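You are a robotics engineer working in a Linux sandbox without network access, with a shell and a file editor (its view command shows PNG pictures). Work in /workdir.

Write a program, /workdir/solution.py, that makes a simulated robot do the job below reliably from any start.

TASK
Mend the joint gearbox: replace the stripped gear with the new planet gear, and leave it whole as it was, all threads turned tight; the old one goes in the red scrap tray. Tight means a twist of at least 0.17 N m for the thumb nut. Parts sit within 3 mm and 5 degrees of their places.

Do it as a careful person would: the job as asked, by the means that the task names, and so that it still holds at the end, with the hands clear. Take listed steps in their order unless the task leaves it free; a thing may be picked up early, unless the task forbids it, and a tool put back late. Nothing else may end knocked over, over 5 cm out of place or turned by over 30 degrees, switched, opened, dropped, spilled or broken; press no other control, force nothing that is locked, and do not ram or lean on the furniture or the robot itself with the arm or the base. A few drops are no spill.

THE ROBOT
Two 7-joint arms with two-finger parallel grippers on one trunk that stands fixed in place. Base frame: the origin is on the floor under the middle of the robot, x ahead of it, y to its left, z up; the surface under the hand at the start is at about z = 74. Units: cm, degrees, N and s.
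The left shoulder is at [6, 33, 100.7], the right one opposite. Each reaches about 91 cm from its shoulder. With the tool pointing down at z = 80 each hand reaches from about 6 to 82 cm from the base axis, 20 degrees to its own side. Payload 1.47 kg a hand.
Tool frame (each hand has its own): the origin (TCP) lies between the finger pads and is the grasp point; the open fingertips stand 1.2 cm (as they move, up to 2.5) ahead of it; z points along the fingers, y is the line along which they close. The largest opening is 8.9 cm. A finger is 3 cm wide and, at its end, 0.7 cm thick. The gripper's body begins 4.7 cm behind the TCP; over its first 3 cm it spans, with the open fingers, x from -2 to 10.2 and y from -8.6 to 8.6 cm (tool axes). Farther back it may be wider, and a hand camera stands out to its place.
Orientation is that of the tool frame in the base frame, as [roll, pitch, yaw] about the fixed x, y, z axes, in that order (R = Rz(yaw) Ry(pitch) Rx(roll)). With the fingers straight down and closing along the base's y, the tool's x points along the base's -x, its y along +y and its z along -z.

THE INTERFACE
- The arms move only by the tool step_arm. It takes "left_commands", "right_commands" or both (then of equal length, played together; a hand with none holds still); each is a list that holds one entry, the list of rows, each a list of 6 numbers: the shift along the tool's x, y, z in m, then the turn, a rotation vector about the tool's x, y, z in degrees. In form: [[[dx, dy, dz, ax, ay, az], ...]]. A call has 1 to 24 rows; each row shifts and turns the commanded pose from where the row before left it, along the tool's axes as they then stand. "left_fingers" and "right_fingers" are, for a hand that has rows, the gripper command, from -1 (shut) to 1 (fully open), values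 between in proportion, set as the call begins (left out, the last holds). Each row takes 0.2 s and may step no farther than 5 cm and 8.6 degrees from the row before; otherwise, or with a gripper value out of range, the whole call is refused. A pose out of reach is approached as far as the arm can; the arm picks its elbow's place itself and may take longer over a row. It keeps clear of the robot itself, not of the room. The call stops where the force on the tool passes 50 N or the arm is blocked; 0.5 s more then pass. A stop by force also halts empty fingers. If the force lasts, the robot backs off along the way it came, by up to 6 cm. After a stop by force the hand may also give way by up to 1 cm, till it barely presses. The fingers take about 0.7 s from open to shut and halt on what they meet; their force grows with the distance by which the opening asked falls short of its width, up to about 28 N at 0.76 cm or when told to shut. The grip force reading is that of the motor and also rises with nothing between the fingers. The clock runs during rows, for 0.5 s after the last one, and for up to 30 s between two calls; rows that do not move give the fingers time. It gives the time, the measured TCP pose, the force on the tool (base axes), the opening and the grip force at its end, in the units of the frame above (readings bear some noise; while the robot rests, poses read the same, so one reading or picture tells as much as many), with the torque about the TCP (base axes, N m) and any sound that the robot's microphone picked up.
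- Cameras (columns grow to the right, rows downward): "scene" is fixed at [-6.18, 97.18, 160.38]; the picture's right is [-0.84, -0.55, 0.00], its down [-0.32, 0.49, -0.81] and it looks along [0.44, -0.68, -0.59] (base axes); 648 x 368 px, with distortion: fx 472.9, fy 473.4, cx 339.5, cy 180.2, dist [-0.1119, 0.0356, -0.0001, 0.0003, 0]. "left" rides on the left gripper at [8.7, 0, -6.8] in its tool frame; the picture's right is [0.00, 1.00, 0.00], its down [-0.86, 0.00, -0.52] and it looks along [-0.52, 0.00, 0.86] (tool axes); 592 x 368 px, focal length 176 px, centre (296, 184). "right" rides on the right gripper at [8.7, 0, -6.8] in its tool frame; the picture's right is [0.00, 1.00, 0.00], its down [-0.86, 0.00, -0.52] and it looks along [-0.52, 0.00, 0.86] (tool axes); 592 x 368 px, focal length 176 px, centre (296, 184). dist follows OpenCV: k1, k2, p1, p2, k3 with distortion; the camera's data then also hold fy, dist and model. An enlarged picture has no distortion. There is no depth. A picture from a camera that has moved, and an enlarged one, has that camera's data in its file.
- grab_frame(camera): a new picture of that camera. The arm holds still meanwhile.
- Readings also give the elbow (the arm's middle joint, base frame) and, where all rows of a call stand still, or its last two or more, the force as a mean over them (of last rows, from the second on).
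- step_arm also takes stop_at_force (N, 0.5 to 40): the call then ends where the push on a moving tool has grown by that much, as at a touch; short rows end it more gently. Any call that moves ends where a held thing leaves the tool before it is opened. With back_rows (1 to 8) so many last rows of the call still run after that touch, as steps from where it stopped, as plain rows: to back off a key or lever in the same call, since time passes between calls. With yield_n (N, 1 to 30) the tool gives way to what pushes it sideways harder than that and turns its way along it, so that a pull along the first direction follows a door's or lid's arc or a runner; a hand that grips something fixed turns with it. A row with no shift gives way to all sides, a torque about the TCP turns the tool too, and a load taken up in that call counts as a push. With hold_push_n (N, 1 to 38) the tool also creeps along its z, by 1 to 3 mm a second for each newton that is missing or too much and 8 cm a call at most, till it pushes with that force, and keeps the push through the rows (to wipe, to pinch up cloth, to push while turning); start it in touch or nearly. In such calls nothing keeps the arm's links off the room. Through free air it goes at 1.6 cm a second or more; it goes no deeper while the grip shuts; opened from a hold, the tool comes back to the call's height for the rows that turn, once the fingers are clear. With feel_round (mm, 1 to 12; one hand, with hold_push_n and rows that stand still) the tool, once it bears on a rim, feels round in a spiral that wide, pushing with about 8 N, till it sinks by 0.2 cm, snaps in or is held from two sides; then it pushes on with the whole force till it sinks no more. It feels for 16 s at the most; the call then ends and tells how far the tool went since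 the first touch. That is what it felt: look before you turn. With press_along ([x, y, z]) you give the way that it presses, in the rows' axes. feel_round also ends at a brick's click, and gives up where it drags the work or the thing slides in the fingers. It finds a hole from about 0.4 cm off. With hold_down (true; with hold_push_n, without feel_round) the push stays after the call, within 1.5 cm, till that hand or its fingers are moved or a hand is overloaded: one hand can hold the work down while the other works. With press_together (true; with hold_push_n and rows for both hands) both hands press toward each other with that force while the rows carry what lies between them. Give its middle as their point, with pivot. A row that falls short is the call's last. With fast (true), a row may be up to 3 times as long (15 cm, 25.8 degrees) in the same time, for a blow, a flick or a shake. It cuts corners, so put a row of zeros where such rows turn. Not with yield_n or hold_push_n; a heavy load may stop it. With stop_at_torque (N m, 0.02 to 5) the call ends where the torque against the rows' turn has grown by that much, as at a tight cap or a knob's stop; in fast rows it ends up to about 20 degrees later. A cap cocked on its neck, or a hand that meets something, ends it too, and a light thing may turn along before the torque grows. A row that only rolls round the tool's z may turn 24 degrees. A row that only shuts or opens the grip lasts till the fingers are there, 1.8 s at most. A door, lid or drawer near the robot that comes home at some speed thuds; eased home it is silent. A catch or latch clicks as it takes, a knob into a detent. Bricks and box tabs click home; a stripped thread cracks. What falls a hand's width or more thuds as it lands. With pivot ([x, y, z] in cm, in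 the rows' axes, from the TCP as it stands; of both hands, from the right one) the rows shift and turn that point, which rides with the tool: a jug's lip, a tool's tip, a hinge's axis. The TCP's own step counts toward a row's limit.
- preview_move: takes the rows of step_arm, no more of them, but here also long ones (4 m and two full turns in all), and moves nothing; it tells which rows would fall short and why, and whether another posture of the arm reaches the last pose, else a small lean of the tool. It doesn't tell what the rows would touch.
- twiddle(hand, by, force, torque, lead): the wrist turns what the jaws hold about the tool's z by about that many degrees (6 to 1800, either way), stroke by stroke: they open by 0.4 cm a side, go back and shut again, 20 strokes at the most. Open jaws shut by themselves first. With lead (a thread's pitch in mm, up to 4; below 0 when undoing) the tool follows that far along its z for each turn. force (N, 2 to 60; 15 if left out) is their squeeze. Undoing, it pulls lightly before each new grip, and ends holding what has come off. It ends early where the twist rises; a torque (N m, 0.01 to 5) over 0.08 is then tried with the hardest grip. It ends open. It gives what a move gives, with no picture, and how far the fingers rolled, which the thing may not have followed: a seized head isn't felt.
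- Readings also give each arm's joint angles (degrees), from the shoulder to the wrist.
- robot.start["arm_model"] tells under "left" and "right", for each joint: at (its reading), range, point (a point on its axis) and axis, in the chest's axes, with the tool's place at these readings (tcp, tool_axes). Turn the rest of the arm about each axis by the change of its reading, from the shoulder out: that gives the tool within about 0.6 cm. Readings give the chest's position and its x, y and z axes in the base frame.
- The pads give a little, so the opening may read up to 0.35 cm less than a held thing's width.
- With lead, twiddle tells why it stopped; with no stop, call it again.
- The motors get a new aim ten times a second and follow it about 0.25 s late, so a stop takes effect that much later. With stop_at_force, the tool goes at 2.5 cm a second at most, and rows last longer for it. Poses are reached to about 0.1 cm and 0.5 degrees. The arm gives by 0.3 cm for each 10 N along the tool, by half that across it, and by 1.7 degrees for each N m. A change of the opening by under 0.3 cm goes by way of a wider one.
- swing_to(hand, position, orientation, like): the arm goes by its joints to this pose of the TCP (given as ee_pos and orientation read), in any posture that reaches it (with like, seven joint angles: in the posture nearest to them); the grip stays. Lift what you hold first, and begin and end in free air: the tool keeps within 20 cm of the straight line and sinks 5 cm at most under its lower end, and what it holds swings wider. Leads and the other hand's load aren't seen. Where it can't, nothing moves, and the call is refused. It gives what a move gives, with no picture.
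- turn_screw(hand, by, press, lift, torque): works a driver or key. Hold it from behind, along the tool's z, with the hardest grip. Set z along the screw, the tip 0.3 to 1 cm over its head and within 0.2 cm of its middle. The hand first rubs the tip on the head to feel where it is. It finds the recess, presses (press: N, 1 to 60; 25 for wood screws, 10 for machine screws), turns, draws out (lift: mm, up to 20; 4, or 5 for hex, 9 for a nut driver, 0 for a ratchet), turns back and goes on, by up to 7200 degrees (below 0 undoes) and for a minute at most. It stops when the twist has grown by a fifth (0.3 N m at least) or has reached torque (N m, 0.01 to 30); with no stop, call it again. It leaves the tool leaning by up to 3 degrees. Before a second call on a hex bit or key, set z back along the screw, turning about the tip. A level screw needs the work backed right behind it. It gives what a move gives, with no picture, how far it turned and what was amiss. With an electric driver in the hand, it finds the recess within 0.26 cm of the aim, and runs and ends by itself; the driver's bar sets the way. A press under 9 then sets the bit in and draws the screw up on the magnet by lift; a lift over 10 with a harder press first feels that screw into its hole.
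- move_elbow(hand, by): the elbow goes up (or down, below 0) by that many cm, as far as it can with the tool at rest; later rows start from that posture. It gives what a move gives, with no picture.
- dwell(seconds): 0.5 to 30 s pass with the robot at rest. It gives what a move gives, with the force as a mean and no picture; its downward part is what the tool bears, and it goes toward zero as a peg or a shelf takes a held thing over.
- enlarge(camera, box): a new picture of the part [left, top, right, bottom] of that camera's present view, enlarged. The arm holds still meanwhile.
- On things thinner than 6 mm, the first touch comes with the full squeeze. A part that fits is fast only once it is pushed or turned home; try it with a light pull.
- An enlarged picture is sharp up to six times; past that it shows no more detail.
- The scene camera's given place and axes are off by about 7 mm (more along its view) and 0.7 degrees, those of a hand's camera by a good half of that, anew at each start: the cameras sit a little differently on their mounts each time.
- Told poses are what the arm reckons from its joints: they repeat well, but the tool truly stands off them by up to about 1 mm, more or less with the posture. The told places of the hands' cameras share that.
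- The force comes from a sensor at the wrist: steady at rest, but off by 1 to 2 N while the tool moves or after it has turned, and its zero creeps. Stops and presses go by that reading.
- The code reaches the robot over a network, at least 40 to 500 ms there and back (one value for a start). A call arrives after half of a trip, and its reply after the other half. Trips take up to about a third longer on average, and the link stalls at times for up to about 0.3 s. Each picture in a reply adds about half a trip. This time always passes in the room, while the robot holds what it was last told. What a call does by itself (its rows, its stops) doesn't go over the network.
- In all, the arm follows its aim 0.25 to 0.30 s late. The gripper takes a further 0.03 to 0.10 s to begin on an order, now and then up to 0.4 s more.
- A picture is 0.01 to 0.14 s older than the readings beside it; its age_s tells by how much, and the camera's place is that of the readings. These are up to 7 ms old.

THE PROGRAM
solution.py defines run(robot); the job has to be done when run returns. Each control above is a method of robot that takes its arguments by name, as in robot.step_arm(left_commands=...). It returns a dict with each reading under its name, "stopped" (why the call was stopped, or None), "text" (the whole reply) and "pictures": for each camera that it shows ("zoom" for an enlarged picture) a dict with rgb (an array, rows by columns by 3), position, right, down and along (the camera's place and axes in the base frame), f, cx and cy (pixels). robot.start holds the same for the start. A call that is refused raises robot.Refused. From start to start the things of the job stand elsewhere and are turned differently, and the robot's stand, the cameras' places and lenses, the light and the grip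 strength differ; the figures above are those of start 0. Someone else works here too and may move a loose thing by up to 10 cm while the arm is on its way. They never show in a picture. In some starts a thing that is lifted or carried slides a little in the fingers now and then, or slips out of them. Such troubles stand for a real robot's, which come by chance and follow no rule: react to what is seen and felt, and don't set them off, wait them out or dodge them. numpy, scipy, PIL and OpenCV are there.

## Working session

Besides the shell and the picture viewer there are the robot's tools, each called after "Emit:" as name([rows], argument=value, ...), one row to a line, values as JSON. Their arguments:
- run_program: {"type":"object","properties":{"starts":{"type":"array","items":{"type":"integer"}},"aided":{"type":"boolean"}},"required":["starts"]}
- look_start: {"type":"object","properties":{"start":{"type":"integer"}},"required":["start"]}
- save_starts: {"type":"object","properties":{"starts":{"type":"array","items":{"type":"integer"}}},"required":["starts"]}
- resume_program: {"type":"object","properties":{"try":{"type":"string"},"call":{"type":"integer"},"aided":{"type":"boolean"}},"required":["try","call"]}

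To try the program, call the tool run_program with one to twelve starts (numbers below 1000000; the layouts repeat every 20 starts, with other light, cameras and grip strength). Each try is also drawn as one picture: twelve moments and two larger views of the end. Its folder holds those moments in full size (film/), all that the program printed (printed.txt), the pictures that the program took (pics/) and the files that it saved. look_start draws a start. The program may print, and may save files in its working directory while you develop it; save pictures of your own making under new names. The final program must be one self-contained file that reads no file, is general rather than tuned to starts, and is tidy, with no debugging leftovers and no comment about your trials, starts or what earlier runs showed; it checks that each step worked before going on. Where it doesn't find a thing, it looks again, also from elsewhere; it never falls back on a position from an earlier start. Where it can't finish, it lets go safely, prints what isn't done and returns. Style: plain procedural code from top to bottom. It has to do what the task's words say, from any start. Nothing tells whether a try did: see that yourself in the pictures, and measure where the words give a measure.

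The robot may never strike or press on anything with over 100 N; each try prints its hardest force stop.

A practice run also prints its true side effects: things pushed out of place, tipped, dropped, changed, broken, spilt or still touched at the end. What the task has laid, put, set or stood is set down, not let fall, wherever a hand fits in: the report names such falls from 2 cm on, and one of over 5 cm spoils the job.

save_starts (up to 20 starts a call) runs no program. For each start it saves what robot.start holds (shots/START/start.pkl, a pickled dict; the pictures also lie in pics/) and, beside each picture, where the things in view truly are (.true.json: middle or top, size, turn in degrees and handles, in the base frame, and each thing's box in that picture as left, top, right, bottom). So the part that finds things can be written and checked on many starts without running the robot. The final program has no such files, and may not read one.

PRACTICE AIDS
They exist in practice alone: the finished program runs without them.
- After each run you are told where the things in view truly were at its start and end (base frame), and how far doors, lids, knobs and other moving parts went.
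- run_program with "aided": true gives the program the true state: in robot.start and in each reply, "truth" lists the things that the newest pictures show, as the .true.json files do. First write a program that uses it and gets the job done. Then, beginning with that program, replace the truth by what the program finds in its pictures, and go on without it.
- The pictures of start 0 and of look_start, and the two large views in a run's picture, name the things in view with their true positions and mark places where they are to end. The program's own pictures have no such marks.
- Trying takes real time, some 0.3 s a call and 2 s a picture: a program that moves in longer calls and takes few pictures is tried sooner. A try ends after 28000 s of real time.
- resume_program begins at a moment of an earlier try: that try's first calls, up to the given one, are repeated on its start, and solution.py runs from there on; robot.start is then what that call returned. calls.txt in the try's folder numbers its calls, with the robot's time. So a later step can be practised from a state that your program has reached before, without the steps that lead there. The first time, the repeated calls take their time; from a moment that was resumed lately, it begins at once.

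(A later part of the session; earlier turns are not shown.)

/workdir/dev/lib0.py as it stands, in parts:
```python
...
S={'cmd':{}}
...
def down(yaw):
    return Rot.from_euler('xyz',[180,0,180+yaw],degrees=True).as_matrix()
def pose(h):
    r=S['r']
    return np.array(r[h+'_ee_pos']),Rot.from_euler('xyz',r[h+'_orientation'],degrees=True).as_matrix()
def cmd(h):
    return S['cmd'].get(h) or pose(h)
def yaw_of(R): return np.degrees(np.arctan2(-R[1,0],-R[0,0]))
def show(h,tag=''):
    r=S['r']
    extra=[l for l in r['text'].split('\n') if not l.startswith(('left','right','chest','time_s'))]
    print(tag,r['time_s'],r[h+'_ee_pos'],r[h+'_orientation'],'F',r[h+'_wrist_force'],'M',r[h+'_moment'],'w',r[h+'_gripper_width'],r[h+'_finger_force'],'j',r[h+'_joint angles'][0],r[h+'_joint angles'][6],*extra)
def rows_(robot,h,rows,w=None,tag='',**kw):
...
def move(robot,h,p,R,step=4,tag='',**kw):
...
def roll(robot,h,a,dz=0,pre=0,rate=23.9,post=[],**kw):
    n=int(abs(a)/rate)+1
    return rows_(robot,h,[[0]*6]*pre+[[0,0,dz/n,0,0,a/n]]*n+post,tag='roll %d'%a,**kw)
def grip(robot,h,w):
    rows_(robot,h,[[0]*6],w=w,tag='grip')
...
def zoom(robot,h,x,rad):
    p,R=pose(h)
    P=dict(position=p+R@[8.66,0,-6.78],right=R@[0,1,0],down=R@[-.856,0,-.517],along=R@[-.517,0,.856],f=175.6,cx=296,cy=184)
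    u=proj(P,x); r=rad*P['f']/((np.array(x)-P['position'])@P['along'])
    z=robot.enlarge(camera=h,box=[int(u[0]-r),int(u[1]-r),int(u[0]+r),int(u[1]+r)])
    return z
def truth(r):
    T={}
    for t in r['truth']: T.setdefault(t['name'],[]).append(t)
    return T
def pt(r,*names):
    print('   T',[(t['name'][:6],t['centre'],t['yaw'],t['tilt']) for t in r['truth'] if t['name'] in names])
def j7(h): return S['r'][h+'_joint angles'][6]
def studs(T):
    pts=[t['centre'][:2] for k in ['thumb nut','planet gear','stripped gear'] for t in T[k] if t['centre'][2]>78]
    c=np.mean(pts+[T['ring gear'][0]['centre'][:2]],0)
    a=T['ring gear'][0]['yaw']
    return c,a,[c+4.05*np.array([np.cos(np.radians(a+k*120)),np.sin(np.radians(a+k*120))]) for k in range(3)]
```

Emit:
run_program(starts=[1,5,9,13], aided=true)

```text
start 1: the program ran to its end; ended at 171 s after 67 calls; force stops 0; side effects: none; picture: runs/006_start1/film.png
truly, at the start (base frame, cm): joint motor middle [36.5, -3.5, 78.2], turned -81.0 degrees; ring gear middle [36.5, -3.5, 78.9], turned 9.0 degrees; sun gear middle [36.5, -3.5, 79.6], turned -81.0 degrees; planet gear middle [40.5, -2.9, 79.6], turned 9.0 degrees; planet gear middle [50.7, -22.8, 75.3], turned -2.0 degrees; planet gear middle [35.0, -7.3, 79.6], turned -111.0 degrees; keeper plate middle [37.5, -3.3, 81.9], turned -81.0 degrees; thumb nut middle [40.5, -2.9, 82.4], turned -81.0 degrees; thumb nut middle [34.0, -0.3, 82.4], turned -81.0 degrees; thumb nut middle [35.0, -7.3, 82.4], turned -81.0 degrees; stripped gear middle [34.0, -0.4, 79.6], turned 129.0 degrees; red scrap tray top [46.5, 15.5, 74.4], turned -90.0 degrees; scrap tray middle [46.5, 15.5, 75.5], turned -90.0 degrees; gearbox leaflet middle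 [75.0, -1.3, 87.3], turned -92.0 degrees; orange plug middle [39.4, -36.9, 74.7], turned 0.0 degrees; red plug middle [33.2, -36.9, 74.7], turned 0.0 degrees
truly, at the end (base frame, cm): joint motor middle [36.5, -3.5, 78.2], turned -81.0 degrees; ring gear middle [36.5, -3.5, 78.9], turned 9.0 degrees; sun gear middle [36.5, -3.5, 79.6], turned -81.0 degrees; planet gear middle [40.5, -2.9, 79.6], turned 9.0 degrees; planet gear middle [50.7, -22.8, 75.3], turned -2.0 degrees; planet gear middle [35.0, -7.3, 79.6], turned -111.0 degrees; keeper plate middle [37.5, -3.3, 81.9], turned -81.0 degrees; thumb nut middle [40.5, -2.9, 82.4], turned -81.0 degrees; thumb nut middle [34.0, -0.3, 82.4], turned -81.0 degrees; thumb nut middle [35.0, -7.3, 82.4], turned 129.0 degrees; stripped gear middle [34.0, -0.4, 79.6], turned 129.0 degrees; red scrap tray top [46.5, 15.5, 74.4], turned -90.0 degrees; scrap tray middle [46.5, 15.5, 75.5], turned -90.0 degrees; red plug middle [33.2, -36.9, 74.7], turned 0.0 degrees; orange plug middle [39.4, -36.9, 74.7], turned 0.0 degrees; black plug middle [27.0, -36.9, 74.6], turned 0.0 degrees
.81] [179.9, -0.1, -167.0] F [-0.1, -0.1, -0.1] M [0.0, -0.03, 0.0] w 3.44 0.0 j 28.9 -152.9
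grip 112.1 [35.04, -7.33, 84.8] [-179.8, 0.3, -167.1] F [0.4, -1.0, 0.1] M [0.0, -0.03, 0.01] w 2.4 4.5 j 28.9 -152.1
roll 300 115.3 [35.06, -7.32, 84.66] [-180.0, -0.2, -107.4] F [-0.4, 0.0, 0.2] M [0.02, 0.0, -0.04] w 2.4 4.6 j 14.0 146.5
roll -300 119.1 [35.07, -7.29, 84.7] [179.8, -0.1, -167.0] F [0.1, 0.1, 0.2] M [-0.02, 0.0, -0.01] w 3.39 0.0 j 28.8 -152.9
grip 120.1 [35.08, -7.32, 84.7] [-179.8, 0.3, -167.2] F [1.1, -1.1, 0.3] M [0.0, 0.03, -0.01] w 2.37 6.2 j 28.7 -152.1
roll 300 123.3 [35.04, -7.32, 84.58] [180.0, -0.3, -107.4] F [-1.4, -2.7, 0.9] M [-0.02, 0.03, -0.02] w 2.37 5.9 j 14.3 146.7
roll -300 127.3 [35.11, -7.32, 84.53] [-179.8, 0.0, -167.1] F [0.1, 0.0, 0.0] M [0.01, 0.01, 0.0] w 3.44 0.1 j 28.5 -152.2
grip 128.3 [35.11, -7.31, 84.54] [-179.8, 0.0, -167.0] F [-0.2, 0.4, -0.1] M [0.02, -0.02, 0.01] w 2.4 5.5 j 28.5 -152.3
roll 300 131.6 [35.05, -7.32, 84.45] [-179.9, 0.1, -107.2] F [-0.3, -0.3, -0.1] M [0.0, 0.02, -0.03] w 2.4 5.6 j 14.7 146.4
roll -300 135.4 [35.07, -7.32, 84.46] [179.9, 0.0, -167.1] F [0.0, -0.3, 0.0] M [0.04, 0.02, 0.01] w 3.44 0.1 j 28.4 -152.7
grip 136.4 [35.07, -7.33, 84.46] [179.9, -0.1, -167.2] F [0.2, -0.5, 0.1] M [0.0, 0.01, 0.02] w 2.4 5.2 j 28.4 -152.5
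roll 300 140.4 [35.09, -7.22, 84.29] [180.0, -0.1, -106.9] F [-0.8, 0.2, 0.2] M [0.02, 0.01, -0.04] w 2.4 5.2 j 15.0 146.5
roll -300 144.3 [35.08, -7.26, 84.31] [179.9, 0.2, -167.1] F [0.0, 0.2, 0.3] M [-0.04, -0.01, -0.01] w 3.39 0.0 j 28.1 -152.5
grip 145.3 [35.1, -7.32, 84.29] [179.9, 0.1, -167.2] F [0.5, -1.9, 0.2] M [-0.01, -0.05, -0.01] w 2.4 5.9 j 28.0 -152.5
roll 300 150.3 [35.07, -7.23, 84.18] [179.9, -0.2, -103.7] F [-0.5, 1.0, 0.0] M [0.03, -0.02, -0.09] w 2.37 5.9 j 15.3 143.3 stopped in row 13 (right hand): the torque grew by the amount asked; the commanded pose is now the measured one
   T [('joint ', [36.5, -3.5, 78.2], -81.0, 0), ('thumb ', [40.5, -2.9, 82.4], -81.0, 0), ('thumb ', [34.0, -0.3, 82.4], -81.0, 0), ('thumb ', [35.0, -7.3, 82.4], 136.0, 0)]
tw 170.7 [35.12, -7.18, 84.16] [-180.0, 0.5, 58.9] F [0.3, -0.2, 0.2] M [0.04, 0.04, -0.01] w 3.65 0.0 j 21.9 -18.4 fingers rolled: 17.0 strokes: 2 stopped: the twist at the wrist rose to the torque asked for
   T [('joint ', [36.5, -3.5, 78.2], -81.0, 0), ('thumb ', [40.5, -2.9, 82.4], -81.0, 0), ('thumb ', [34.0, -0.3, 82.4], -81.0, 0), ('thumb ', [35.0, -7.3, 82.4], 129.0, 0)]
real 1804.9702217578888

start 5: the program ran to its end; ended at 161 s after 64 calls; force stops 0; side effects: none; picture: runs/006_start5/film.png
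truly, at the start (base frame, cm): joint motor middle [50.7, -9.2, 78.2], turned -80.0 degrees; ring gear middle [50.7, -9.2, 78.9], turned 10.0 degrees; sun gear middle [50.7, -9.2, 79.6], turned -80.0 degrees; planet gear middle [54.7, -8.5, 79.6], turned 10.0 degrees; planet gear middle [40.5, -28.1, 75.3], turned 144.0 degrees; planet gear middle [49.3, -13.0, 79.6], turned -110.0 degrees; keeper plate middle [51.8, -9.0, 81.9], turned -80.0 degrees; thumb nut middle [54.7, -8.5, 82.4], turned -80.0 degrees; thumb nut middle [48.1, -6.1, 82.4], turned -80.0 degrees; thumb nut middle [49.3, -13.0, 82.4], turned -80.0 degrees; stripped gear middle [48.2, -6.1, 79.6], turned 130.0 degrees; red scrap tray top [56.5, 10.5, 74.4], turned -90.0 degrees; scrap tray middle [56.5, 10.5, 75.5], turned -90.0 degrees; black plug middle [37.0, -41.9, 74.6], turned 0.0 degrees; red plug middle [43.2, -41.9, 74.7], turned 0.0 degrees; orange plug middle [49.4, -41.9, 74.7], turned 0.0 degrees
truly, at the end (base frame, cm): joint motor middle [50.7, -9.2, 78.2], turned -80.0 degrees; ring gear middle [50.7, -9.2, 78.9], turned 10.0 degrees; sun gear middle [50.7, -9.2, 79.6], turned -80.0 degrees; planet gear middle [54.7, -8.5, 79.6], turned 10.0 degrees; planet gear middle [40.5, -28.1, 75.3], turned 144.0 degrees; planet gear middle [49.3, -13.0, 79.6], turned -110.0 degrees; keeper plate middle [51.8, -9.0, 81.9], turned -80.0 degrees; thumb nut middle [54.7, -8.5, 82.4], turned -80.0 degrees; thumb nut middle [48.1, -6.1, 82.4], turned -80.0 degrees; thumb nut middle [49.4, -13.0, 82.4], turned 131.0 degrees; stripped gear middle [48.2, -6.2, 79.6], turned 130.0 degrees; red scrap tray top [56.5, 10.5, 74.4], turned -90.0 degrees; gearbox leaflet middle [75.7, -8.1, 87.3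], turned -98.0 degrees; scrap tray middle [56.5, 10.5, 75.5], turned -90.0 degrees; orange plug middle [49.4, -41.9, 74.7], turned 0.0 degrees; red plug middle [43.2, -41.9, 74.7], turned 0.0 degrees
 -13.07, 84.75] [180.0, 0.0, 148.1] F [0.0, 0.2, 0.0] M [-0.03, 0.01, 0.0] w 3.4 0.0 j 93.6 -153.2
grip 110.0 [49.48, -13.06, 84.77] [180.0, 0.0, 148.0] F [0.3, 0.5, -0.2] M [0.0, -0.03, 0.0] w 2.4 6.5 j 93.6 -153.1
roll 300 113.3 [49.36, -13.01, 84.67] [179.8, 0.3, -152.5] F [-4.7, 0.9, 2.8] M [-0.02, 0.08, 0.03] w 2.36 5.6 j 97.1 130.4
roll -300 117.6 [49.43, -13.01, 84.61] [-180.0, 0.1, 148.1] F [0.2, 0.2, 0.1] M [-0.02, 0.03, 0.0] w 3.4 0.1 j 93.8 -153.7
grip 118.6 [49.45, -13.04, 84.62] [179.9, 0.1, 147.9] F [-0.2, -0.2, 0.2] M [0.0, -0.04, 0.02] w 2.4 5.9 j 93.7 -153.6
roll 300 121.9 [49.4, -12.95, 84.52] [179.8, 0.2, -152.2] F [-1.6, 2.1, 0.1] M [0.06, 0.0, -0.03] w 2.4 5.8 j 97.0 130.0
roll -300 125.8 [49.38, -12.98, 84.47] [179.7, -0.1, 148.2] F [0.3, -0.1, -0.2] M [0.02, 0.04, 0.0] w 3.44 0.0 j 94.0 -154.8
grip 126.8 [49.37, -12.99, 84.47] [180.0, 0.1, 148.0] F [-1.1, 0.8, -0.4] M [0.02, 0.05, 0.01] w 2.36 5.3 j 94.2 -154.4
roll 300 130.5 [49.36, -12.99, 84.39] [179.8, 0.0, -152.4] F [-4.0, 2.0, 0.2] M [0.04, 0.07, 0.02] w 2.36 5.5 j 96.9 130.2
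roll -300 134.9 [49.37, -13.08, 84.34] [179.7, 0.0, 148.0] F [-0.3, 0.1, 0.0] M [-0.02, -0.01, 0.01] w 3.44 0.0 j 94.3 -155.1
grip 136.0 [49.4, -13.02, 84.42] [179.7, 0.0, 148.1] F [0.4, 0.2, -0.2] M [-0.01, 0.03, 0.01] w 2.4 5.5 j 94.2 -155.2
roll 300 139.3 [49.34, -12.97, 84.28] [-179.9, 0.0, -152.5] F [-2.9, 0.9, 0.5] M [0.0, 0.06, 0.01] w 2.36 4.5 j 97.0 130.4
roll -300 143.1 [49.49, -13.08, 84.29] [179.8, 0.0, 148.1] F [0.4, -0.7, 0.3] M [0.08, 0.05, -0.01] w 3.4 0.0 j 94.2 -155.8
grip 144.2 [49.45, -13.03, 84.26] [180.0, 0.0, 148.1] F [-0.3, -0.8, 0.0] M [-0.01, -0.01, 0.01] w 2.36 5.6 j 94.2 -155.6
roll 300 145.9 [49.37, -12.99, 84.28] [-179.8, -0.2, 57.3] F [0.4, -0.2, 0.0] M [0.0, -0.03, -0.05] w 2.4 5.7 j 97.4 -73.2 stopped in row 6 (right hand): the torque grew by the amount asked; the commanded pose is now the measured one
   T [('joint ', [50.7, -9.2, 78.2], -80.0, 0), ('thumb ', [54.7, -8.5, 82.4], -80.0, 0), ('thumb ', [48.1, -6.1, 82.4], -80.0, 0), ('thumb ', [49.4, -13.0, 82.4], 169.0, 0)]
tw 160.5 [49.38, -12.97, 84.28] [-180.0, -0.1, 65.0] F [-0.1, 0.0, 0.2] M [0.01, 0.0, 0.0] w 3.56 0.1 j 96.7 -77.5 fingers rolled: 37.0 strokes: 2 stopped: the twist at the wrist rose to the torque asked for
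   T [('joint ', [50.7, -9.2, 78.2], -80.0, 0), ('thumb ', [54.7, -8.5, 82.4], -80.0, 0), ('thumb ', [48.1, -6.1, 82.4], -80.0, 0), ('thumb ', [49.4, -13.0, 82.4], 131.0, 0)]
real 1781.4693920612335

start 9: the program ran to its end; ended at 184 s after 70 calls; force stops 0; side effects: none; picture: runs/006_start9/film.png
truly, at the start (base frame, cm): joint motor middle [30.1, -5.6, 78.2], turned -84.0 degrees; ring gear middle [30.1, -5.6, 78.9], turned 6.0 degrees; sun gear middle [30.1, -5.6, 79.6], turned -84.0 degrees; planet gear middle [34.1, -5.2, 79.6], turned 6.0 degrees; planet gear middle [50.8, -8.2, 75.3], turned -137.0 degrees; planet gear middle [28.5, -9.4, 79.6], turned -114.0 degrees; keeper plate middle [31.1, -5.5, 81.9], turned -84.0 degrees; thumb nut middle [34.1, -5.2, 82.4], turned -84.0 degrees; thumb nut middle [27.7, -2.4, 82.4], turned -84.0 degrees; thumb nut middle [28.5, -9.4, 82.4], turned -84.0 degrees; stripped gear middle [27.7, -2.4, 79.6], turned 126.0 degrees; red scrap tray top [46.5, 5.5, 74.4], turned -90.0 degrees; scrap tray middle [46.5, 5.5, 75.5], turned -90.0 degrees; orange plug middle [39.4, -46.9, 74.7], turned 0.0 degrees; gearbox leaflet middle [72.4, -11.2, 87.3], turned -78.0 degrees; red plug middle [33.2, -46.9, 74.7], turned 0.0 degrees
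truly, at the end (base frame, cm): joint motor middle [30.1, -5.7, 78.2], turned -84.0 degrees; ring gear middle [30.1, -5.7, 78.9], turned 6.0 degrees; sun gear middle [30.1, -5.7, 79.6], turned -84.0 degrees; planet gear middle [34.1, -5.2, 79.6], turned 6.0 degrees; planet gear middle [50.8, -8.2, 75.3], turned -137.0 degrees; planet gear middle [28.5, -9.4, 79.6], turned -114.0 degrees; keeper plate middle [31.1, -5.5, 81.9], turned -84.0 degrees; thumb nut middle [34.1, -5.2, 82.4], turned -84.0 degrees; thumb nut middle [27.7, -2.4, 82.4], turned -84.0 degrees; thumb nut middle [28.5, -9.4, 82.4], turned 126.0 degrees; stripped gear middle [27.7, -2.5, 79.6], turned 126.0 degrees; red scrap tray top [46.5, 5.5, 74.4], turned -90.0 degrees; scrap tray middle [46.5, 5.5, 75.5], turned -90.0 degrees; gearbox leaflet middle [72.4, -11.2, 87.3], turned -78.0 degrees
0.0, -148.5] F [0.3, -0.2, -0.1] M [0.04, 0.05, 0.01] w 3.44 0.2 j 95.3 -144.3
grip 128.9 [28.5, -9.42, 84.64] [-179.8, 0.0, -148.6] F [1.9, -2.5, 0.6] M [-0.02, 0.07, 0.01] w 2.36 5.3 j 95.2 -144.3
roll 300 132.2 [28.48, -9.45, 84.52] [179.8, -0.3, -89.1] F [-1.4, -2.5, 0.7] M [-0.14, -0.1, -0.01] w 2.36 5.8 j 47.5 135.9
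roll -300 136.1 [28.43, -9.35, 84.5] [-179.9, 0.0, -148.2] F [-0.4, -0.1, -0.1] M [0.02, -0.05, 0.0] w 3.44 0.1 j 94.7 -145.3
grip 137.2 [28.48, -9.43, 84.6] [-179.9, -0.1, -148.3] F [1.4, -2.2, -0.3] M [-0.08, 0.0, -0.01] w 2.4 4.7 j 94.5 -145.1
roll 300 140.5 [28.48, -9.44, 84.41] [179.9, 0.1, -89.0] F [-1.5, -2.5, 0.3] M [-0.09, -0.12, -0.03] w 2.4 5.6 j 46.0 135.1
roll -300 144.4 [28.48, -9.39, 84.41] [179.8, 0.0, -148.3] F [0.0, -0.3, 0.0] M [0.04, -0.01, 0.0] w 3.4 0.1 j 94.8 -145.3
grip 145.5 [28.51, -9.41, 84.42] [179.8, 0.0, -148.5] F [0.5, -1.7, -0.1] M [0.02, -0.09, 0.0] w 2.36 6.0 j 94.7 -145.2
roll 300 151.0 [28.47, -9.34, 84.28] [-180.0, 0.0, -88.6] F [-0.5, 0.3, -0.3] M [-0.11, -0.06, 0.05] w 2.4 6.7 j 47.0 135.2
roll -300 154.9 [28.45, -9.36, 84.31] [180.0, 0.0, -148.2] F [0.2, -0.1, 0.1] M [0.01, 0.03, 0.0] w 3.44 0.1 j 93.7 -146.0
grip 156.0 [28.49, -9.45, 84.29] [-180.0, 0.0, -148.4] F [1.6, -2.0, 0.5] M [-0.1, 0.03, 0.01] w 2.36 5.1 j 93.6 -145.8
roll 300 161.3 [28.47, -9.4, 84.19] [-179.9, -0.1, -88.8] F [-1.6, -0.1, 0.0] M [-0.09, -0.22, -0.03] w 2.36 5.2 j 45.6 135.2
roll -300 165.2 [28.45, -9.36, 84.15] [179.8, 0.0, -148.4] F [-0.2, -0.3, 0.2] M [0.05, -0.03, -0.01] w 3.4 0.1 j 94.4 -145.8
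grip 166.3 [28.5, -9.44, 84.15] [179.9, -0.1, -148.6] F [1.5, -2.6, 0.4] M [0.02, -0.01, -0.01] w 2.36 5.1 j 94.3 -145.7
roll 300 171.7 [28.46, -9.41, 84.04] [179.9, -0.1, -70.7] F [-1.1, 0.1, -0.4] M [-0.11, -0.14, -0.02] w 2.36 6.2 j 48.1 117.7 stopped in row 13 (right hand): the torque grew by the amount asked; the commanded pose is now the measured one
   T [('joint ', [30.1, -5.7, 78.2], -84.0, 0), ('thumb ', [34.1, -5.2, 82.4], -84.0, 0), ('thumb ', [27.7, -2.4, 82.4], -84.0, 0), ('thumb ', [28.5, -9.4, 82.4], 131.0, 0)]
tw 183.4 [28.45, -9.37, 84.03] [-180.0, -0.1, -87.2] F [-0.6, 0.8, -0.5] M [-0.11, -0.1, -0.02] w 3.64 0.0 j 45.0 133.4 fingers rolled: 1.0 strokes: 2 stopped: the twist at the wrist rose to the torque asked for
   T [('joint ', [30.1, -5.7, 78.2], -84.0, 0), ('thumb ', [34.1, -5.2, 82.4], -84.0, 0), ('thumb ', [27.7, -2.4, 82.4], -84.0, 0), ('thumb ', [28.5, -9.4, 82.4], 126.0, 0)]
real 1859.3894612789154

start 13: the program ran to its end; ended at 198 s after 70 calls; force stops 0; side effects: none; picture: runs/006_start13/film.png
truly, at the start (base frame, cm): joint motor middle [44.8, -11.0, 78.2], turned -63.0 degrees; ring gear middle [44.8, -11.0, 78.9], turned 27.0 degrees; sun gear middle [44.8, -11.0, 79.6], turned -63.0 degrees; planet gear middle [48.4, -9.1, 79.6], turned 27.0 degrees; planet gear middle [61.2, -0.2, 75.3], turned -68.0 degrees; planet gear middle [44.6, -15.0, 79.6], turned -93.0 degrees; keeper plate middle [45.7, -10.5, 81.9], turned -63.0 degrees; thumb nut middle [48.4, -9.1, 82.4], turned -63.0 degrees; thumb nut middle [41.4, -8.8, 82.4], turned -63.0 degrees; thumb nut middle [44.6, -15.0, 82.4], turned -63.0 degrees; stripped gear middle [41.4, -8.8, 79.6], turned 147.0 degrees; red scrap tray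 top [56.5, 10.5, 74.4], turned -90.0 degrees; scrap tray middle [56.5, 10.5, 75.5], turned -90.0 degrees; red plug middle [43.2, -41.9, 74.7], turned 0.0 degrees; orange plug middle [49.4, -41.9, 74.7], turned 0.0 degrees; gearbox leaflet middle [77.2, -4.7, 87.3], turned -88.0 degrees
truly, at the end (base frame, cm): joint motor middle [44.8, -11.0, 78.2], turned -63.0 degrees; ring gear middle [44.8, -11.0, 78.9], turned 27.0 degrees; sun gear middle [44.8, -11.0, 79.6], turned -63.0 degrees; planet gear middle [48.4, -9.1, 79.6], turned 27.0 degrees; planet gear middle [61.2, -0.2, 75.3], turned -68.0 degrees; planet gear middle [44.6, -15.1, 79.6], turned -93.0 degrees; keeper plate middle [45.7, -10.5, 81.9], turned -63.0 degrees; thumb nut middle [48.4, -9.1, 82.4], turned -63.0 degrees; thumb nut middle [41.4, -8.8, 82.4], turned -62.0 degrees; thumb nut middle [44.6, -15.0, 82.4], turned 143.0 degrees; stripped gear middle [41.4, -8.8, 79.6], turned 147.0 degrees; red scrap tray top [56.5, 10.5, 74.4], turned -90.0 degrees; red plug middle [43.2, -41.9, 74.7], turned 0.0 degrees; orange plug middle [49.4, -41.9, 74.7], turned 0.0 degrees; black plug middle [37.0, -41.9, 74.6], turned 0.0 degrees; scrap tray middle [56.5, 10.5, 75.5], turned -90.0 degrees
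[-180.0, 0.3, -175.6] F [0.1, -0.2, -0.3] M [0.04, 0.02, 0.0] w 3.4 0.0 j 8.8 -158.5
grip 133.8 [44.65, -15.03, 84.61] [180.0, 0.3, -175.9] F [0.3, 0.1, 0.0] M [-0.03, 0.05, 0.01] w 2.36 5.6 j 8.8 -158.2
roll 300 137.2 [44.6, -15.01, 84.5] [180.0, -0.3, -116.0] F [-2.6, 0.6, 0.2] M [-0.02, 0.16, -0.02] w 2.39 5.0 j 16.4 141.7
roll -300 141.3 [44.65, -14.99, 84.45] [-179.8, 0.3, -175.6] F [-0.1, 0.0, -0.2] M [0.0, -0.01, -0.01] w 3.4 0.1 j 8.5 -158.1
grip 142.5 [44.66, -15.0, 84.46] [-179.8, 0.3, -175.8] F [0.0, 0.0, -0.1] M [-0.03, 0.0, 0.0] w 2.39 5.9 j 8.5 -157.9
roll 300 146.2 [44.56, -15.04, 84.34] [-179.9, -0.3, -115.9] F [-3.4, -1.7, 1.6] M [-0.07, 0.04, -0.01] w 2.36 6.2 j 16.7 141.8
roll -300 150.6 [44.68, -15.0, 84.37] [-179.6, 0.1, -175.5] F [0.0, 0.1, 0.4] M [-0.01, -0.01, 0.0] w 3.4 0.1 j 8.2 -157.9
grip 151.8 [44.65, -14.99, 84.36] [-179.6, 0.1, -175.7] F [-0.2, 0.0, 0.2] M [0.02, -0.02, 0.01] w 2.39 6.0 j 8.3 -157.7
roll 300 155.7 [44.62, -14.96, 84.19] [-179.7, -0.3, -115.6] F [-2.0, 1.2, 0.4] M [-0.01, 0.08, -0.07] w 2.36 6.0 j 17.0 141.7
roll -300 160.1 [44.67, -15.01, 84.2] [-179.8, 0.1, -175.4] F [0.0, 0.2, -0.2] M [-0.02, -0.01, 0.0] w 3.4 0.1 j 7.9 -158.2
grip 161.4 [44.66, -15.02, 84.22] [-179.8, 0.2, -175.6] F [-0.1, -0.3, -0.1] M [-0.01, 0.0, 0.0] w 2.39 6.2 j 7.9 -158.1
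roll 300 166.4 [44.57, -15.0, 84.08] [-179.7, -0.3, -115.7] F [-3.5, 0.6, 1.7] M [-0.04, 0.1, -0.01] w 2.39 5.9 j 17.3 141.8
roll -300 170.5 [44.69, -15.0, 84.13] [-179.9, 0.1, -175.5] F [0.3, 0.0, -0.2] M [0.01, 0.05, 0.0] w 3.44 0.1 j 7.6 -158.3
grip 171.7 [44.7, -15.0, 84.14] [180.0, 0.1, -175.7] F [0.1, 0.4, 0.3] M [-0.01, 0.03, 0.0] w 2.36 5.0 j 7.6 -158.2
roll 300 177.0 [44.63, -14.95, 84.07] [179.9, -0.1, -113.0] F [-0.4, 1.2, 0.2] M [0.02, 0.02, -0.06] w 2.36 5.0 j 17.3 138.5 stopped in row 13 (right hand): the torque grew by the amount asked; the commanded pose is now the measured one
   T [('joint ', [44.8, -11.0, 78.2], -63.0, 0), ('thumb ', [48.4, -9.1, 82.4], -62.0, 0), ('thumb ', [41.4, -8.8, 82.4], -62.0, 0), ('thumb ', [44.6, -15.0, 82.4], 152.0, 0)]
tw 196.9 [44.65, -14.9, 84.09] [180.0, 0.3, 58.1] F [0.1, 0.1, 0.3] M [-0.03, 0.03, -0.04] w 3.56 0.1 j 11.8 -31.9 fingers rolled: 1.0 strokes: 2 stopped: the twist at the wrist rose to the torque asked for
   T [('joint ', [44.8, -11.0, 78.2], -63.0, 0), ('thumb ', [48.4, -9.1, 82.4], -63.0, 0), ('thumb ', [41.4, -8.8, 82.4], -62.0, 0), ('thumb ', [44.6, -15.0, 82.4], 143.0, 0)]
real 1885.4552490711212
```

```bash
cd /workdir; grep real runs/*/printed.txt; d=$(ls -d runs/*start1 | tail -1); echo $d; cut -c1-420 $d/printed.txt
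```

```text
runs/006_start1/printed.txt:real 1535.5066483020782
runs/006_start1/printed.txt:real 1804.9702217578888
runs/006_start13/printed.txt:real 1536.5253174304962
runs/006_start13/printed.txt:real 1885.4552490711212
runs/006_start5/printed.txt:real 1536.9377584457397
runs/006_start5/printed.txt:real 1781.4693920612335
runs/006_start9/printed.txt:real 1536.5770020484924
runs/006_start9/printed.txt:real 1859.3894612789154
runs/006_start1
real 1535.5066483020782
[ 35.  45. 110.] 2.4 [35.0, 45.06, 109.97] [-179.8, 0.0, 179.9] F [-0.5, -0.2, -0.1] M [0.04, -0.07, -0.01] w 8.88 0.1 j 43.5 -169.9
{'stopped': None, 'text': 'right hand would fall short: row 2 (row 2: the arm is stretched; short by 21.0 cm and 0.0 degrees; no clear posture reaches the last pose from here)', 'right hand would fall short': 'row 2 (row 2: the arm is stretched; short by 21.0 cm and 0.0 degrees; no clear posture reaches the last pose from here)', 'truth': [{'name': 'joint motor', 'centre': [36.5, -3.5, 78.2], 'size': [16.8, 16.8, 8.4
[35.049 -7.295 88.3  ] 4.4 [35.04, -7.32, 88.37] [-179.8, -0.2, -180.0] F [0.1, 0.2, 0.3] M [0.0, 0.03, 0.01] w 3.36 0.0 j 59.5 -135.5
roll 100 6.0 [35.07, -7.31, 88.35] [-179.9, 0.0, 79.7] F [0.0, 0.0, 0.2] M [0.02, 0.0, 0.0] w 3.39 0.1 j 49.2 -37.1
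row 1 steps farther than a row can; nothing moved
roll 187 8.3 [35.05, -7.33, 88.34] [-179.9, 0.0, -107.2] F [0.0, -0.2, 0.4] M [0.04, -0.01, 0.0] w 3.39 0.0 j 36.4 148.0
[35.049 -7.295 84.3  ] 9.7 [35.05, -7.33, 84.35] [-179.9, -0.1, -106.9] F [0.0, -0.1, 0.2] M [0.03, -0.01, 0.0] w 3.36 0.1 j 36.1 148.1
grip 10.7 [35.03, -7.31, 84.37] [-179.9, 0.0, -106.9] F [-0.8, 0.3, 0.3] M [0.02, 0.01, 0.01] w 2.37 28.1 j 36.1 148.1
roll -300 13.9 [35.05, -7.31, 84.46] [-179.9, 0.0, -167.0] F [0.1, 0.2, 0.1] M [-0.01, -0.01, 0.04] w 2.37 27.6 j 43.9 -151.1
roll 300 17.7 [35.08, -7.28, 84.44] [179.9, -0.1, -107.4] F [-0.1, -0.1, 0.2] M [0.03, -0.02, -0.01] w 3.36 0.1 j 28.2 147.7
grip 18.7 [35.06, -7.27, 84.45] [179.9, -0.1, -107.3] F [-1.2, 0.3, 0.8] M [0.03, 0.03, -0.01] w 2.4 27.4 j 28.2 147.6
roll -300 21.9 [35.09, -7.31, 84.57] [179.9, 0.0, -167.2] F [0.0, 0.0, 0.3] M [-0.01, 0.01, 0.03] w 2.4 27.3 j 38.1 -151.8
roll 300 25.8 [35.1, -7.26, 84.62] [180.0, 0.1, -107.1] F [0.0, -0.3, 0.6] M [0.06, -0.01, 0.0] w 3.44 0.1 j 22.7 146.9
grip 27.0 [35.07, -7.26, 84.61] [179.9, 0.0, -107.0] F [-1.6, 0.3, 0.6] M [0.05, 0.0, -0.02] w 2.4 27.3 j 22.7 146.7
roll -300 30.2 [35.09, -7.3, 84.73] [179.9, 0.1, -166.9] F [0.0, 0.1, 0.3] M [-0.01, 0.01, 0.01] w 2.4 28.7 j 34.5 -152.2
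roll 300 34.0 [35.03, -7.26, 84.72] [180.0, -0.1, -107.3] F [-0.1, -0.2, 0.2] M [0.03, -0.02, 0.0] w 3.36 0.0 j 19.1 146.9
grip 35.0 [35.05, -7.29, 84.73] [179.9, -0.2, -107.3] F [0.1, 0.0, 0.5] M [0.0, 0.02, -0.01] w 2.37 28.3 j 19.1 146.8
roll -300 38.2 [35.08, -7.32, 84.85] [-180.0, -0.1, -167.0] F [-0.1, 0.0, 0.2] M [-0.02, -0.01, -0.02] w 2.37 28.3 j 32.4 -152.5
roll 300 42.0 [35.07, -7.35, 84.84] [-179.9, 0.1, -107.2] F [0.3, -0.5, 0.2] M [0.07, 0.02, -0.01] w 3.36 0.1 j 16.8 146.3
grip 43.0 [35.03, -7.34, 84.84] [-180.0, 0.0, -107.2] F [-1.7, 0.3, 0.6] M [0.06, 0.02, -0.01] w 2.4 27.8 j 16.8 146.2
roll -300 46.2 [35.03, -7.31, 84.93] [180.0, 0.0, -167.1] F [0.0, 0.7, -0.1] M [-0.03, -0.04, 0.0] w 2.4 28.3 j 31.6 -152.2
roll 300 50.0 [35.06, -7.31, 85.02] [180.0, -0.1, -107.3] F [-0.2, 0.0, 0.3] M [0.01, -0.03, 0.0] w 3.44 0.1 j 15.4 146.1
grip 51.0 [35.04, -7.3, 85.02] [179.9, -0.1, -107.2] F [-1.2, 0.7, 0.6] M [0.01, -0.04, -0.03] w 2.4 27.7 j 15.4 146.1
roll -300 54.5 [35.04, -7.32, 85.14] [-180.0, -0.1, -167.1] F [1.8, 1.3, -4.7] M [0.03, -0.05, 0.04] w 2.4 28.2 j 31.1 -152.6
 55.3 [35.04, -7.32, 85.14] [-180.0, -0.1, -167.2] F [-0.6, -0.3, -0.4] M [-0.02, -0.02, 0.04] w 2.4 28.0 j 31.0 -152.5
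roll 300 59.1 [35.03, -7.34, 85.15] [-179.9, 0.1, -107.3] F [-0.2, 0.0, 0.6] M [0.0, -0.02, -0.01] w 3.36 0.1 j 14.4 145.9
grip 60.3 [35.02, -7.32, 85.13] [-179.9, 0.0, -107.2] F [-0.3, 0.4, 0.6] M [0.04, -0.01, -0.02] w 2.37 27.8 j 14.4 145.8
roll -300 63.7 [35.02, -7.32, 85.24] [-179.9, 0.0, -167.1] F [1.2, 1.4, -4.9] M [0.01, -0.07, 0.02] w 2.37 28.0 j 30.6 -152.3
 64.5 [35.03, -7.32, 85.24] [-179.9, 0.0, -167.2] F [0.2, 0.4, -2.9] M [-0.01, -0.02, 0.02] w 2.37 27.4 j 30.6 -152.2
roll 300 68.3 [35.04, -7.32, 85.28] [179.9, 0.0, -107.3] F [-0.3, 0.2, 0.6] M [-0.01, -0.04, -0.01] w 3.36 0.0 j 13.6 145.7
grip 69.3 [35.04, -7.3, 85.28] [179.9, 0.0, -107.3] F [-0.6, 0.4, 0.7] M [0.03, -0.01, -0.02] w 2.4 27.8 j 13.7 145.6
roll -300 72.7 [35.03, -7.31, 85.57] [179.8, 0.1, -166.9] F [-0.3, 0.1, 0.3] M [0.0, -0.03, 0.01] w 2.4 27.9 j 30.8 -153.0
[35.049 -7.295 86.833] 74.5 [35.07, -7.27, 87.09] [179.8, 0.1, -167.0] F [0.0, 0.1, -0.7] M [-0.02, 0.0, 0.0] w 2.4 28.1 j 30.8 -153.2
   T [('joint ', [36.5, -3.5, 78.2], -81.0, 0), ('thumb ', [40.5, -2.9, 82.4], -81.0, 0), ('thumb ', [34.0, -0.3, 82.4], -81.0, 0), ('thumb ', [35.0, -7.2, 85.0], 159.0, 0)]
[35.149 -7.295 85.8  ] 75.5 [35.2, -7.29, 86.08] [179.8, 0.1, -167.0] F [0.0, 0.0, -0.7] M [-0.01, -0.01, -0.01] w 2.4 28.2 j 30.7 -153.1
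[35.149 -7.295 84.3  ] 78.0 [35.12, -7.3, 85.33] [179.9, 0.0, -167.0] F [-1.6, -0.7, 1.0] M [0.04, 0.02, 0.01] w 2.4 28.5 j 30.7 -152.9 stopped in row 10 (right hand): the force on the tool changed by as much as was asked; the commanded pose now lies on the row's line, as far along as the tool got
   T [('joint ', [36.5, -3.5, 78.2], -81.0, 0), ('thumb ', [40.5, -2.9, 82.4], -81.0, 0), ('thumb ', [34.0, -0.3, 82.4], -81.0, 0), ('thumb ', [35.0, -7.3, 83.2], 159.0, 0)]
roll 300 81.3 [35.06, -7.28, 85.22] [179.8, 0.1, -107.1] F [-2.5, 1.1, 0.4] M [0.04, 0.01, 0.01] w 2.4 28.3 j 14.0 145.3
roll -300 85.3 [35.16, -7.33, 85.23] [-179.9, 0.0, -166.8] F [0.0, 0.3, 0.1] M [-0.05, -0.01, 0.0] w 3.36 0.0 j 30.0 -152.9
   T [('joint ', [36.5, -3.5, 78.2], -81.0, 0), ('thumb ', [40.5, -2.9, 82.4], -81.0, 0), ('thumb ', [34.0, -0.3, 82.4], -81.0, 0), ('thumb ', [35.0, -7.3, 83.1], -141.0, 0)]
[35.049 -7.295 85.226] 86.2 [35.07, -7.28, 85.22] [-179.9, 0.0, -166.9] F [0.0, 0.2, 0.1] M [-0.05, 0.0, -0.01] w 3.36 0.1 j 30.0 -152.7
grip 87.2 [35.08, -7.3, 85.23] [-179.9, 0.0, -166.9] F [0.1, -0.6, 0.2] M [-0.04, -0.02, -0.01] w 2.37 5.1 j 30.0 -152.7
roll 300 90.8 [35.04, -7.34, 85.11] [179.9, -0.3, -107.4] F [-2.0, -2.6, 3.4] M [-0.02, 0.06, 0.02] w 2.4 5.2 j 13.6 146.1
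roll -300 95.0 [35.11, -7.32, 85.07] [179.9, 0.1, -167.1] F [0.1, 0.1, 0.1] M [0.0, 0.01, 0.0] w 3.44 0.1 j 29.7 -152.8
grip 96.0 [35.09, -7.31, 85.08] [179.9, 0.1, -167.1] F [-0.2, -0.5, 0.1] M [0.02, 0.0, 0.03] w 2.4 5.9 j 29.7 -152.7
roll 300 99.2 [35.05, -7.34, 84.96] [-179.9, -0.4, -107.5] F [-1.6, -2.5, 0.7] M [0.01, 0.06, 0.01] w 2.4 5.7 j 13.6 146.7
roll -300 103.0 [35.07, -7.31, 84.95] [179.9, 0.0, -166.7] F [0.0, -0.1, 0.0] M [0.03, 0.0, 0.0] w 3.36 0.0 j 29.3 -153.1
grip 104.1 [35.07, -7.34, 84.95] [180.0, 0.0, -167.4] F [0.2, -1.1, 0.0] M [-0.02, 0.0, 0.01] w 2.37 4.9 j 29.2 -152.5
roll 300 107.3 [35.03, -7.34, 84.84] [-180.0, -0.2, -107.3] F [0.1, 0.1, 0.3] M [0.02, 0.0, 0.0] w 2.37 5.4 j 13.7 146.2
roll -300 111.1 [35.03, -7.3, 84.81] [179.9, -0.1, -167.0] F [-0.1, -0.1, -0.1] M [0.0, -0.03, 0.0] w 3.44 0.0 j 28.9 -152.9
grip 112.1 [35.04, -7.33, 84.8] [-179.8, 0.3, -167.1] F [0.4, -1.0, 0.1] M [0.0, -0.03, 0.01] w 2.4 4.5 j 28.9 -152.1
roll 300 115.3 [35.06, -7.32, 84.66] [-180.0, -0.2, -107.4] F [-0.4, 0.0, 0.2] M [0.02, 0.0, -0.04] w 2.4 4.6 j 14.0 146.5
roll -300 119.1 [35.07, -7.29, 84.7] [179.8, -0.1, -167.0] F [0.1, 0.1, 0.2] M [-0.02, 0.0, -0.01] w 3.39 0.0 j 28.8 -152.9
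grip 120.1 [35.08, -7.32, 84.7] [-179.8, 0.3, -167.2] F [1.1, -1.1, 0.3] M [0.0, 0.03, -0.01] w 2.37 6.2 j 28.7 -152.1
roll 300 123.3 [35.04, -7.32, 84.58] [180.0, -0.3, -107.4] F [-1.4, -2.7, 0.9] M [-0.02, 0.03, -0.02] w 2.37 5.9 j 14.3 146.7
roll -300 127.3 [35.11, -7.32, 84.53] [-179.8, 0.0, -167.1] F [0.1, 0.0, 0.0] M [0.01, 0.01, 0.0] w 3.44 0.1 j 28.5 -152.2
grip 128.3 [35.11, -7.31, 84.54] [-179.8, 0.0, -167.0] F [-0.2, 0.4, -0.1] M [0.02, -0.02, 0.01] w 2.4 5.5 j 28.5 -152.3
roll 300 131.6 [35.05, -7.32, 84.45] [-179.9, 0.1, -107.2] F [-0.3, -0.3, -0.1] M [0.0, 0.02, -0.03] w 2.4 5.6 j 14.7 146.4
roll -300 135.4 [35.07, -7.32, 84.46] [179.9, 0.0, -167.1] F [0.0, -0.3, 0.0] M [0.04, 0.02, 0.01] w 3.44 0.1 j 28.4 -152.7
grip 136.4 [35.07, -7.33, 84.46] [179.9, -0.1, -167.2] F [0.2, -0.5, 0.1] M [0.0, 0.01, 0.02] w 2.4 5.2 j 28.4 -152.5
roll 300 140.4 [35.09, -7.22, 84.29] [180.0, -0.1, -106.9] F [-0.8, 0.2, 0.2] M [0.02, 0.01, -0.04] w 2.4 5.2 j 15.0 146.5
roll -300 144.3 [35.08, -7.26, 84.31] [179.9, 0.2, -167.1] F [0.0, 0.2, 0.3] M [-0.04, -0.01, -0.01] w 3.39 0.0 j 28.1 -152.5
grip 145.3 [35.1, -7.32, 84.29] [179.9, 0.1, -167.2] F [0.5, -1.9, 0.2] M [-0.01, -0.05, -0.01] w 2.4 5.9 j 28.0 -152.5
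roll 300 150.3 [35.07, -7.23, 84.18] [179.9, -0.2, -103.7] F [-0.5, 1.0, 0.0] M [0.03, -0.02, -0.09] w 2.37 5.9 j 15.3 143.3 stopped in row 13 (right hand): the torque grew by the amount asked; the commanded pose is now the measured one
   T [('joint ', [36.5, -3.5, 78.2], -81.0, 0), ('thumb ', [40.5, -2.9, 82.4], -81.0, 0), ('thumb ', [34.0, -0.3, 82.4], -81.0, 0), ('thumb ', [35.0, -7.3, 82.4], 136.0, 0)]
tw 170.7 [35.12, -7.18, 84.16] [-180.0, 0.5, 58.9] F [0.3, -0.2, 0.2] M [0.04, 0.04, -0.01] w 3.65 0.0 j 21.9 -18.4 fingers rolled: 17.0 strokes: 2 stopped: the twist at the wrist rose to the torque asked for
   T [('joint ', [36.5, -3.5, 78.2], -81.0, 0), ('thumb ', [40.5, -2.9, 82.4], -81.0, 0), ('thumb ', [34.0, -0.3, 82.4], -81.0, 0), ('thumb ', [35.0, -7.3, 82.4], 129.0, 0)]
real 1804.9702217578888
```

```bash
cd /workdir; cat >> dev/lib0.py <<'E'
import builtins
_log=open('log.txt','a')
def print(*a): builtins.print(*a,file=_log,flush=True)
def wrap(a,p=360): return (a+p/2)%p-p/2
def goto(robot,h,p,yaw,step=4,**kw):
    p=np.array(p,float);p0,R0=cmd(h)
    sh=np.array([6,-33 if h=='right' else 33])
    bear=lambda q: np.degrees(np.arctan2(q[1]-sh[1],q[0]-sh[0]))
    j=j7(h)+bear(p)-bear(p0)
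    a=wrap(yaw_of(R0)-yaw)
    if abs(j+a)>185: a-=360*np.sign(j+a)
    n=int(max(np.linalg.norm(p-p0)/step,abs(a)/8))+1
    fix=Rot.from_matrix(R0@down(yaw_of(R0)).T).as_rotvec()
    rows=[];Rc=R0
    for i in range(1,n+1):
        Rn=Rot.from_rotvec(fix*(1-i/n)).as_matrix()@down(yaw_of(R0)-a*i/n)
        rows.append(list(Rc.T@(p-p0)/n)+list(Rot.from_matrix(Rc.T@Rn).as_rotvec(degrees=True)))
        Rc=Rn
    return rows_(robot,h,rows,tag=str(p)+str(round(yaw)),**kw)
SH=[]
def shot(robot,h,name,x=None,rad=0):
    z=zoom(robot,h,x,rad) if rad else robot.grab_frame(camera=h)
    P=list(z['pictures'].values())[0]
    SH.append(dict(name=name,pic=P,pose=pose(h),truth=z['truth'],x=x,hand=h))
    pickle.dump(SH[-1],open('shot_%03d_%s.pkl'%(len(SH),name),'wb'))
    pt(z,'thumb nut','joint motor','planet gear','stripped gear','keeper plate','scrap tray','ring gear','sun gear')
    return truth(z)
E
cat dev/lib0.py - > solution.py <<'E'
def fwd(y): return np.array([np.cos(np.radians(y)),np.sin(np.radians(y))])
def near(T,name,p):
    return min(T[name],key=lambda t:np.linalg.norm(np.array(t['centre'][:2])-p[:2]))
def run(robot):
    S['r']=robot.start;h='right'
    G=lambda xy,z,yaw,**kw: goto(robot,h,np.r_[xy[:2],z],yaw,**kw)
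    V=lambda name,xy=None,z=0,rad=0: shot(robot,h,name,None if xy is None else np.r_[xy[:2],z],rad)
    move(robot,'left',np.array([32,44,110.]),down(0))
    G([38,-6],113,0)
    T=V('survey')
    c,a,st=studs(T)
    for yaw,f,l,z in [(0,3,0,101),(0,3,4,91),(-90,3,-4,91),(-180,3,0,91),(-180,0,0,99),(-270,0,0,89),(-135,0,0,89)]:
        G(c+f*fwd(yaw)+l*fwd(yaw+90),z,yaw); V('cal',c,79.5,8.5)
    g=np.array([t['centre'] for t in T['planet gear'] if t['centre'][2]<77][0])[:2]
    tray=np.array(T['scrap tray'][0]['centre'][:2])
    op=np.array(T['orange plug'][0]['centre'])
    spots=[]
    for k in range(4):
        best=None
        for x in np.arange(op[0]-13,60):
            for y in np.arange(op[1]+10,op[1]+53):
                p=np.array([x,y]);m=3 if k==0 else 0
                if np.linalg.norm(p-c)>14.5+m and np.linalg.norm(p-g)>8+m and np.linalg.norm(p-tray)>11+m and all(np.linalg.norm(p-q)>(9 if i==0 else 6) for i,q in enumerate(spots)):
                    cost=np.linalg.norm(p-c)+.2*abs(np.linalg.norm(p-[6,-33])-42)
                    if best is None or cost<best[0]: best=(cost,p)
        spots.append(best[1])
    out=lambda p: np.degrees(np.arctan2(*(c-p)[::-1]))
    for k in range(3):
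        c,a,st=studs(dict(V('box',c,79.5,8.5),**{'thumb nut':[]}))
        n=st[k];yaw=yaw_of(cmd(h)[1])
        G(n,88,yaw,w=3.4)
        roll(robot,h,150-j7(h));yaw=yaw_of(cmd(h)[1])
        V('nuton',n,83,2.5)
        G(n,84.4,yaw,step=1)
        for i in range(10):
            grip(robot,h,0)
            roll(robot,h,-300,dz=-.125*300/360,post=[[0,0,-.2,0,0,0]] if i>6 else [])
            if i>6:
                if abs(S['r'][h+'_wrist_force'][2])<2: break
                rows_(robot,h,[[0,0,.2,0,0,0]])
            roll(robot,h,300,pre=2,w=3.4)
        yaw=yaw_of(cmd(h)[1])
        G(n,88,yaw,step=1)
        V('nutheld',n,86,2.5)
        p=spots[k+1];yaw=out(p)
        G(p,88,yaw);G(p,78,yaw);G(p,76,yaw,step=.2,stop_at_force=3);grip(robot,h,4)
        G(p,90,yaw);G(c+3*fwd(yaw),91,yaw)
    yaw=a
    G(c+3*fwd(yaw),91,yaw,w=8.8);c,a,st=studs(dict(V('boxplate',c,79.5,8.5),**{'thumb nut':[]}))
    G(c,88,yaw,w=2.8);V('boxplate2',c,81.5,6)
    G(c,84.25,yaw,step=1);grip(robot,h,0);V('plategrip',c,81.5,6)
    G(c,88,yaw,step=.4);V('plateheld',c,85.2,6)
    p=spots[0];yaw=out(p);py=yaw
    G(p,88,yaw);G(p,78.5,yaw);V('plateheld',p,75.7,6);G(p,76,yaw,step=.2,stop_at_force=3);grip(robot,h,4)
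    G(p,90,yaw)
    yaw=a+120+180
    G(c+3*fwd(yaw),91,yaw,w=8.8);c,a,st=studs(dict(V('boxopen',c,79.5,8.5),**{'thumb nut':[]}))
    n=st[1]
    G(n+3*fwd(yaw),88,yaw);V('oldgear',n,80,3.5)
    G(n,88,yaw,w=3.4);G(n,82.25,yaw,step=1);grip(robot,h,0);G(n,89,yaw,step=.4);V('oldheld',n,86.5,3.5)
    G(c+3*fwd(yaw),91,yaw);V('boxgap',c,79.5,8.5)
    G(n+6*fwd(yaw),89,yaw);V('gap',n,79.5,3.5)
    G([38,-6],113,0);T=V('survey2')
    tray=np.array(T['scrap tray'][0]['centre'][:2])
    G(tray,92,0);V('tray',tray,76,9);G(tray,80,0);G(tray,77,0,step=.2,stop_at_force=3);grip(robot,h,4);G(tray,92,0,w=8.8);V('tray2',tray,76,9)
    g=np.array([t['centre'] for t in T['planet gear'] if t['centre'][2]<77][0])[:2]
    yaw=out(g)
    yaw=float(np.clip(yaw,-70,70))
    G(g+3*fwd(yaw),90,yaw);T=V('newgear',g,75.5,12)
    t=[t for t in T['planet gear'] if t['centre'][2]<77][0];g=np.array(t['centre'][:2])
    G(g+5*fwd(yaw),87,yaw);V('newgear2',g,75.5,3.5)
    G(g,87,yaw);G(g,81,yaw,w=3.6);V('newgear3',g,75.5,3.5)
    G(g,77.95,yaw,step=1);grip(robot,h,0);G(g,89,yaw);V('newheld',g,86.5,3.5)
    rel=t['yaw']-yaw
    yaw=a+300; yaw+=wrap(a+120-rel-yaw,24)
    G(n,89,yaw);V('newheld',n,86.5,3.5);V('pin',n,82,3)
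    G(n,87,yaw);r=G(n,82,yaw,step=.25,stop_at_force=6);V('newin',n,80,3.5)
    if pose(h)[0][2]>82.4:
        rows_(robot,h,[[0,0,0,0,0,x] for x in [3,3,-3,-3,-3,-3,3,3]*2],hold_push_n=6);V('newin',n,80,3.5)
    grip(robot,h,3.6);G(n,89,yaw);G(c+3*fwd(yaw),91,yaw,w=8.8);V('boxnew',c,79.5,8.5)
    p=spots[0];yaw=py
    G(p+3*fwd(yaw),88,yaw);T=V('platetable',p,74.6,8)
    t=T['keeper plate'][0];p=np.array(t['centre'][:2])-1.01*fwd(t['yaw']+90);yaw=t['yaw']+90
    G(p,82,yaw,w=3);V('platetable2',p,74.6,6)
    G(p,77.35,yaw,step=1);grip(robot,h,0);G(p,88,yaw);G(c,88,a);V('plateheld',c,85.2,6);G(c,86.5,a);V('plateover',c,83,6)
    G(c,84,a,step=.2,stop_at_force=6)
    if pose(h)[0][2]>84.45:
        rows_(robot,h,[[0]*6]*3,hold_push_n=8,feel_round=3)
    V('platein',c,81.5,6)
    grip(robot,h,2.8);G(c,89,a)
    for k in range(3):
        p=spots[k+1];yaw=out(p);n=st[k]
        G(p+3*fwd(yaw),89,yaw,w=8.8);T=V('nuttable',p,75,10);p=np.array(near(T,'thumb nut',p)['centre'][:2])
        G(p,80.5,yaw,w=3.6);V('nuttable2',p,75.5,2.5)
        G(p,76.9,yaw,step=1);grip(robot,h,0);G(p,88,yaw);G(n,88,yaw)
        roll(robot,h,-150-j7(h));yaw=yaw_of(cmd(h)[1])
        V('nutheld',n,86,2.5);V('stud',n,82.2,2.5);V('boxwide',c,79.5,9)
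        G(n,86,yaw);G(n,84.4,yaw,step=.1,stop_at_force=4)
        for i in range(10):
            r=roll(robot,h,300,dz=.125*300/360,stop_at_torque=.1)
            if r['stopped']: break
            roll(robot,h,-300,pre=2,w=3.4)
            grip(robot,h,1.95)
        S['r']=robot.twiddle(hand=h,by=360,force=15,torque=.23,lead=1.25);show(h,'tw');S['cmd'][h]=None
        yaw=yaw_of(cmd(h)[1]);G(n,89,yaw)
        G(c+3*fwd(yaw),91,yaw,w=8.8);V('boxnut',c,79.5,8.5)
E
```

```text
(no output)
```

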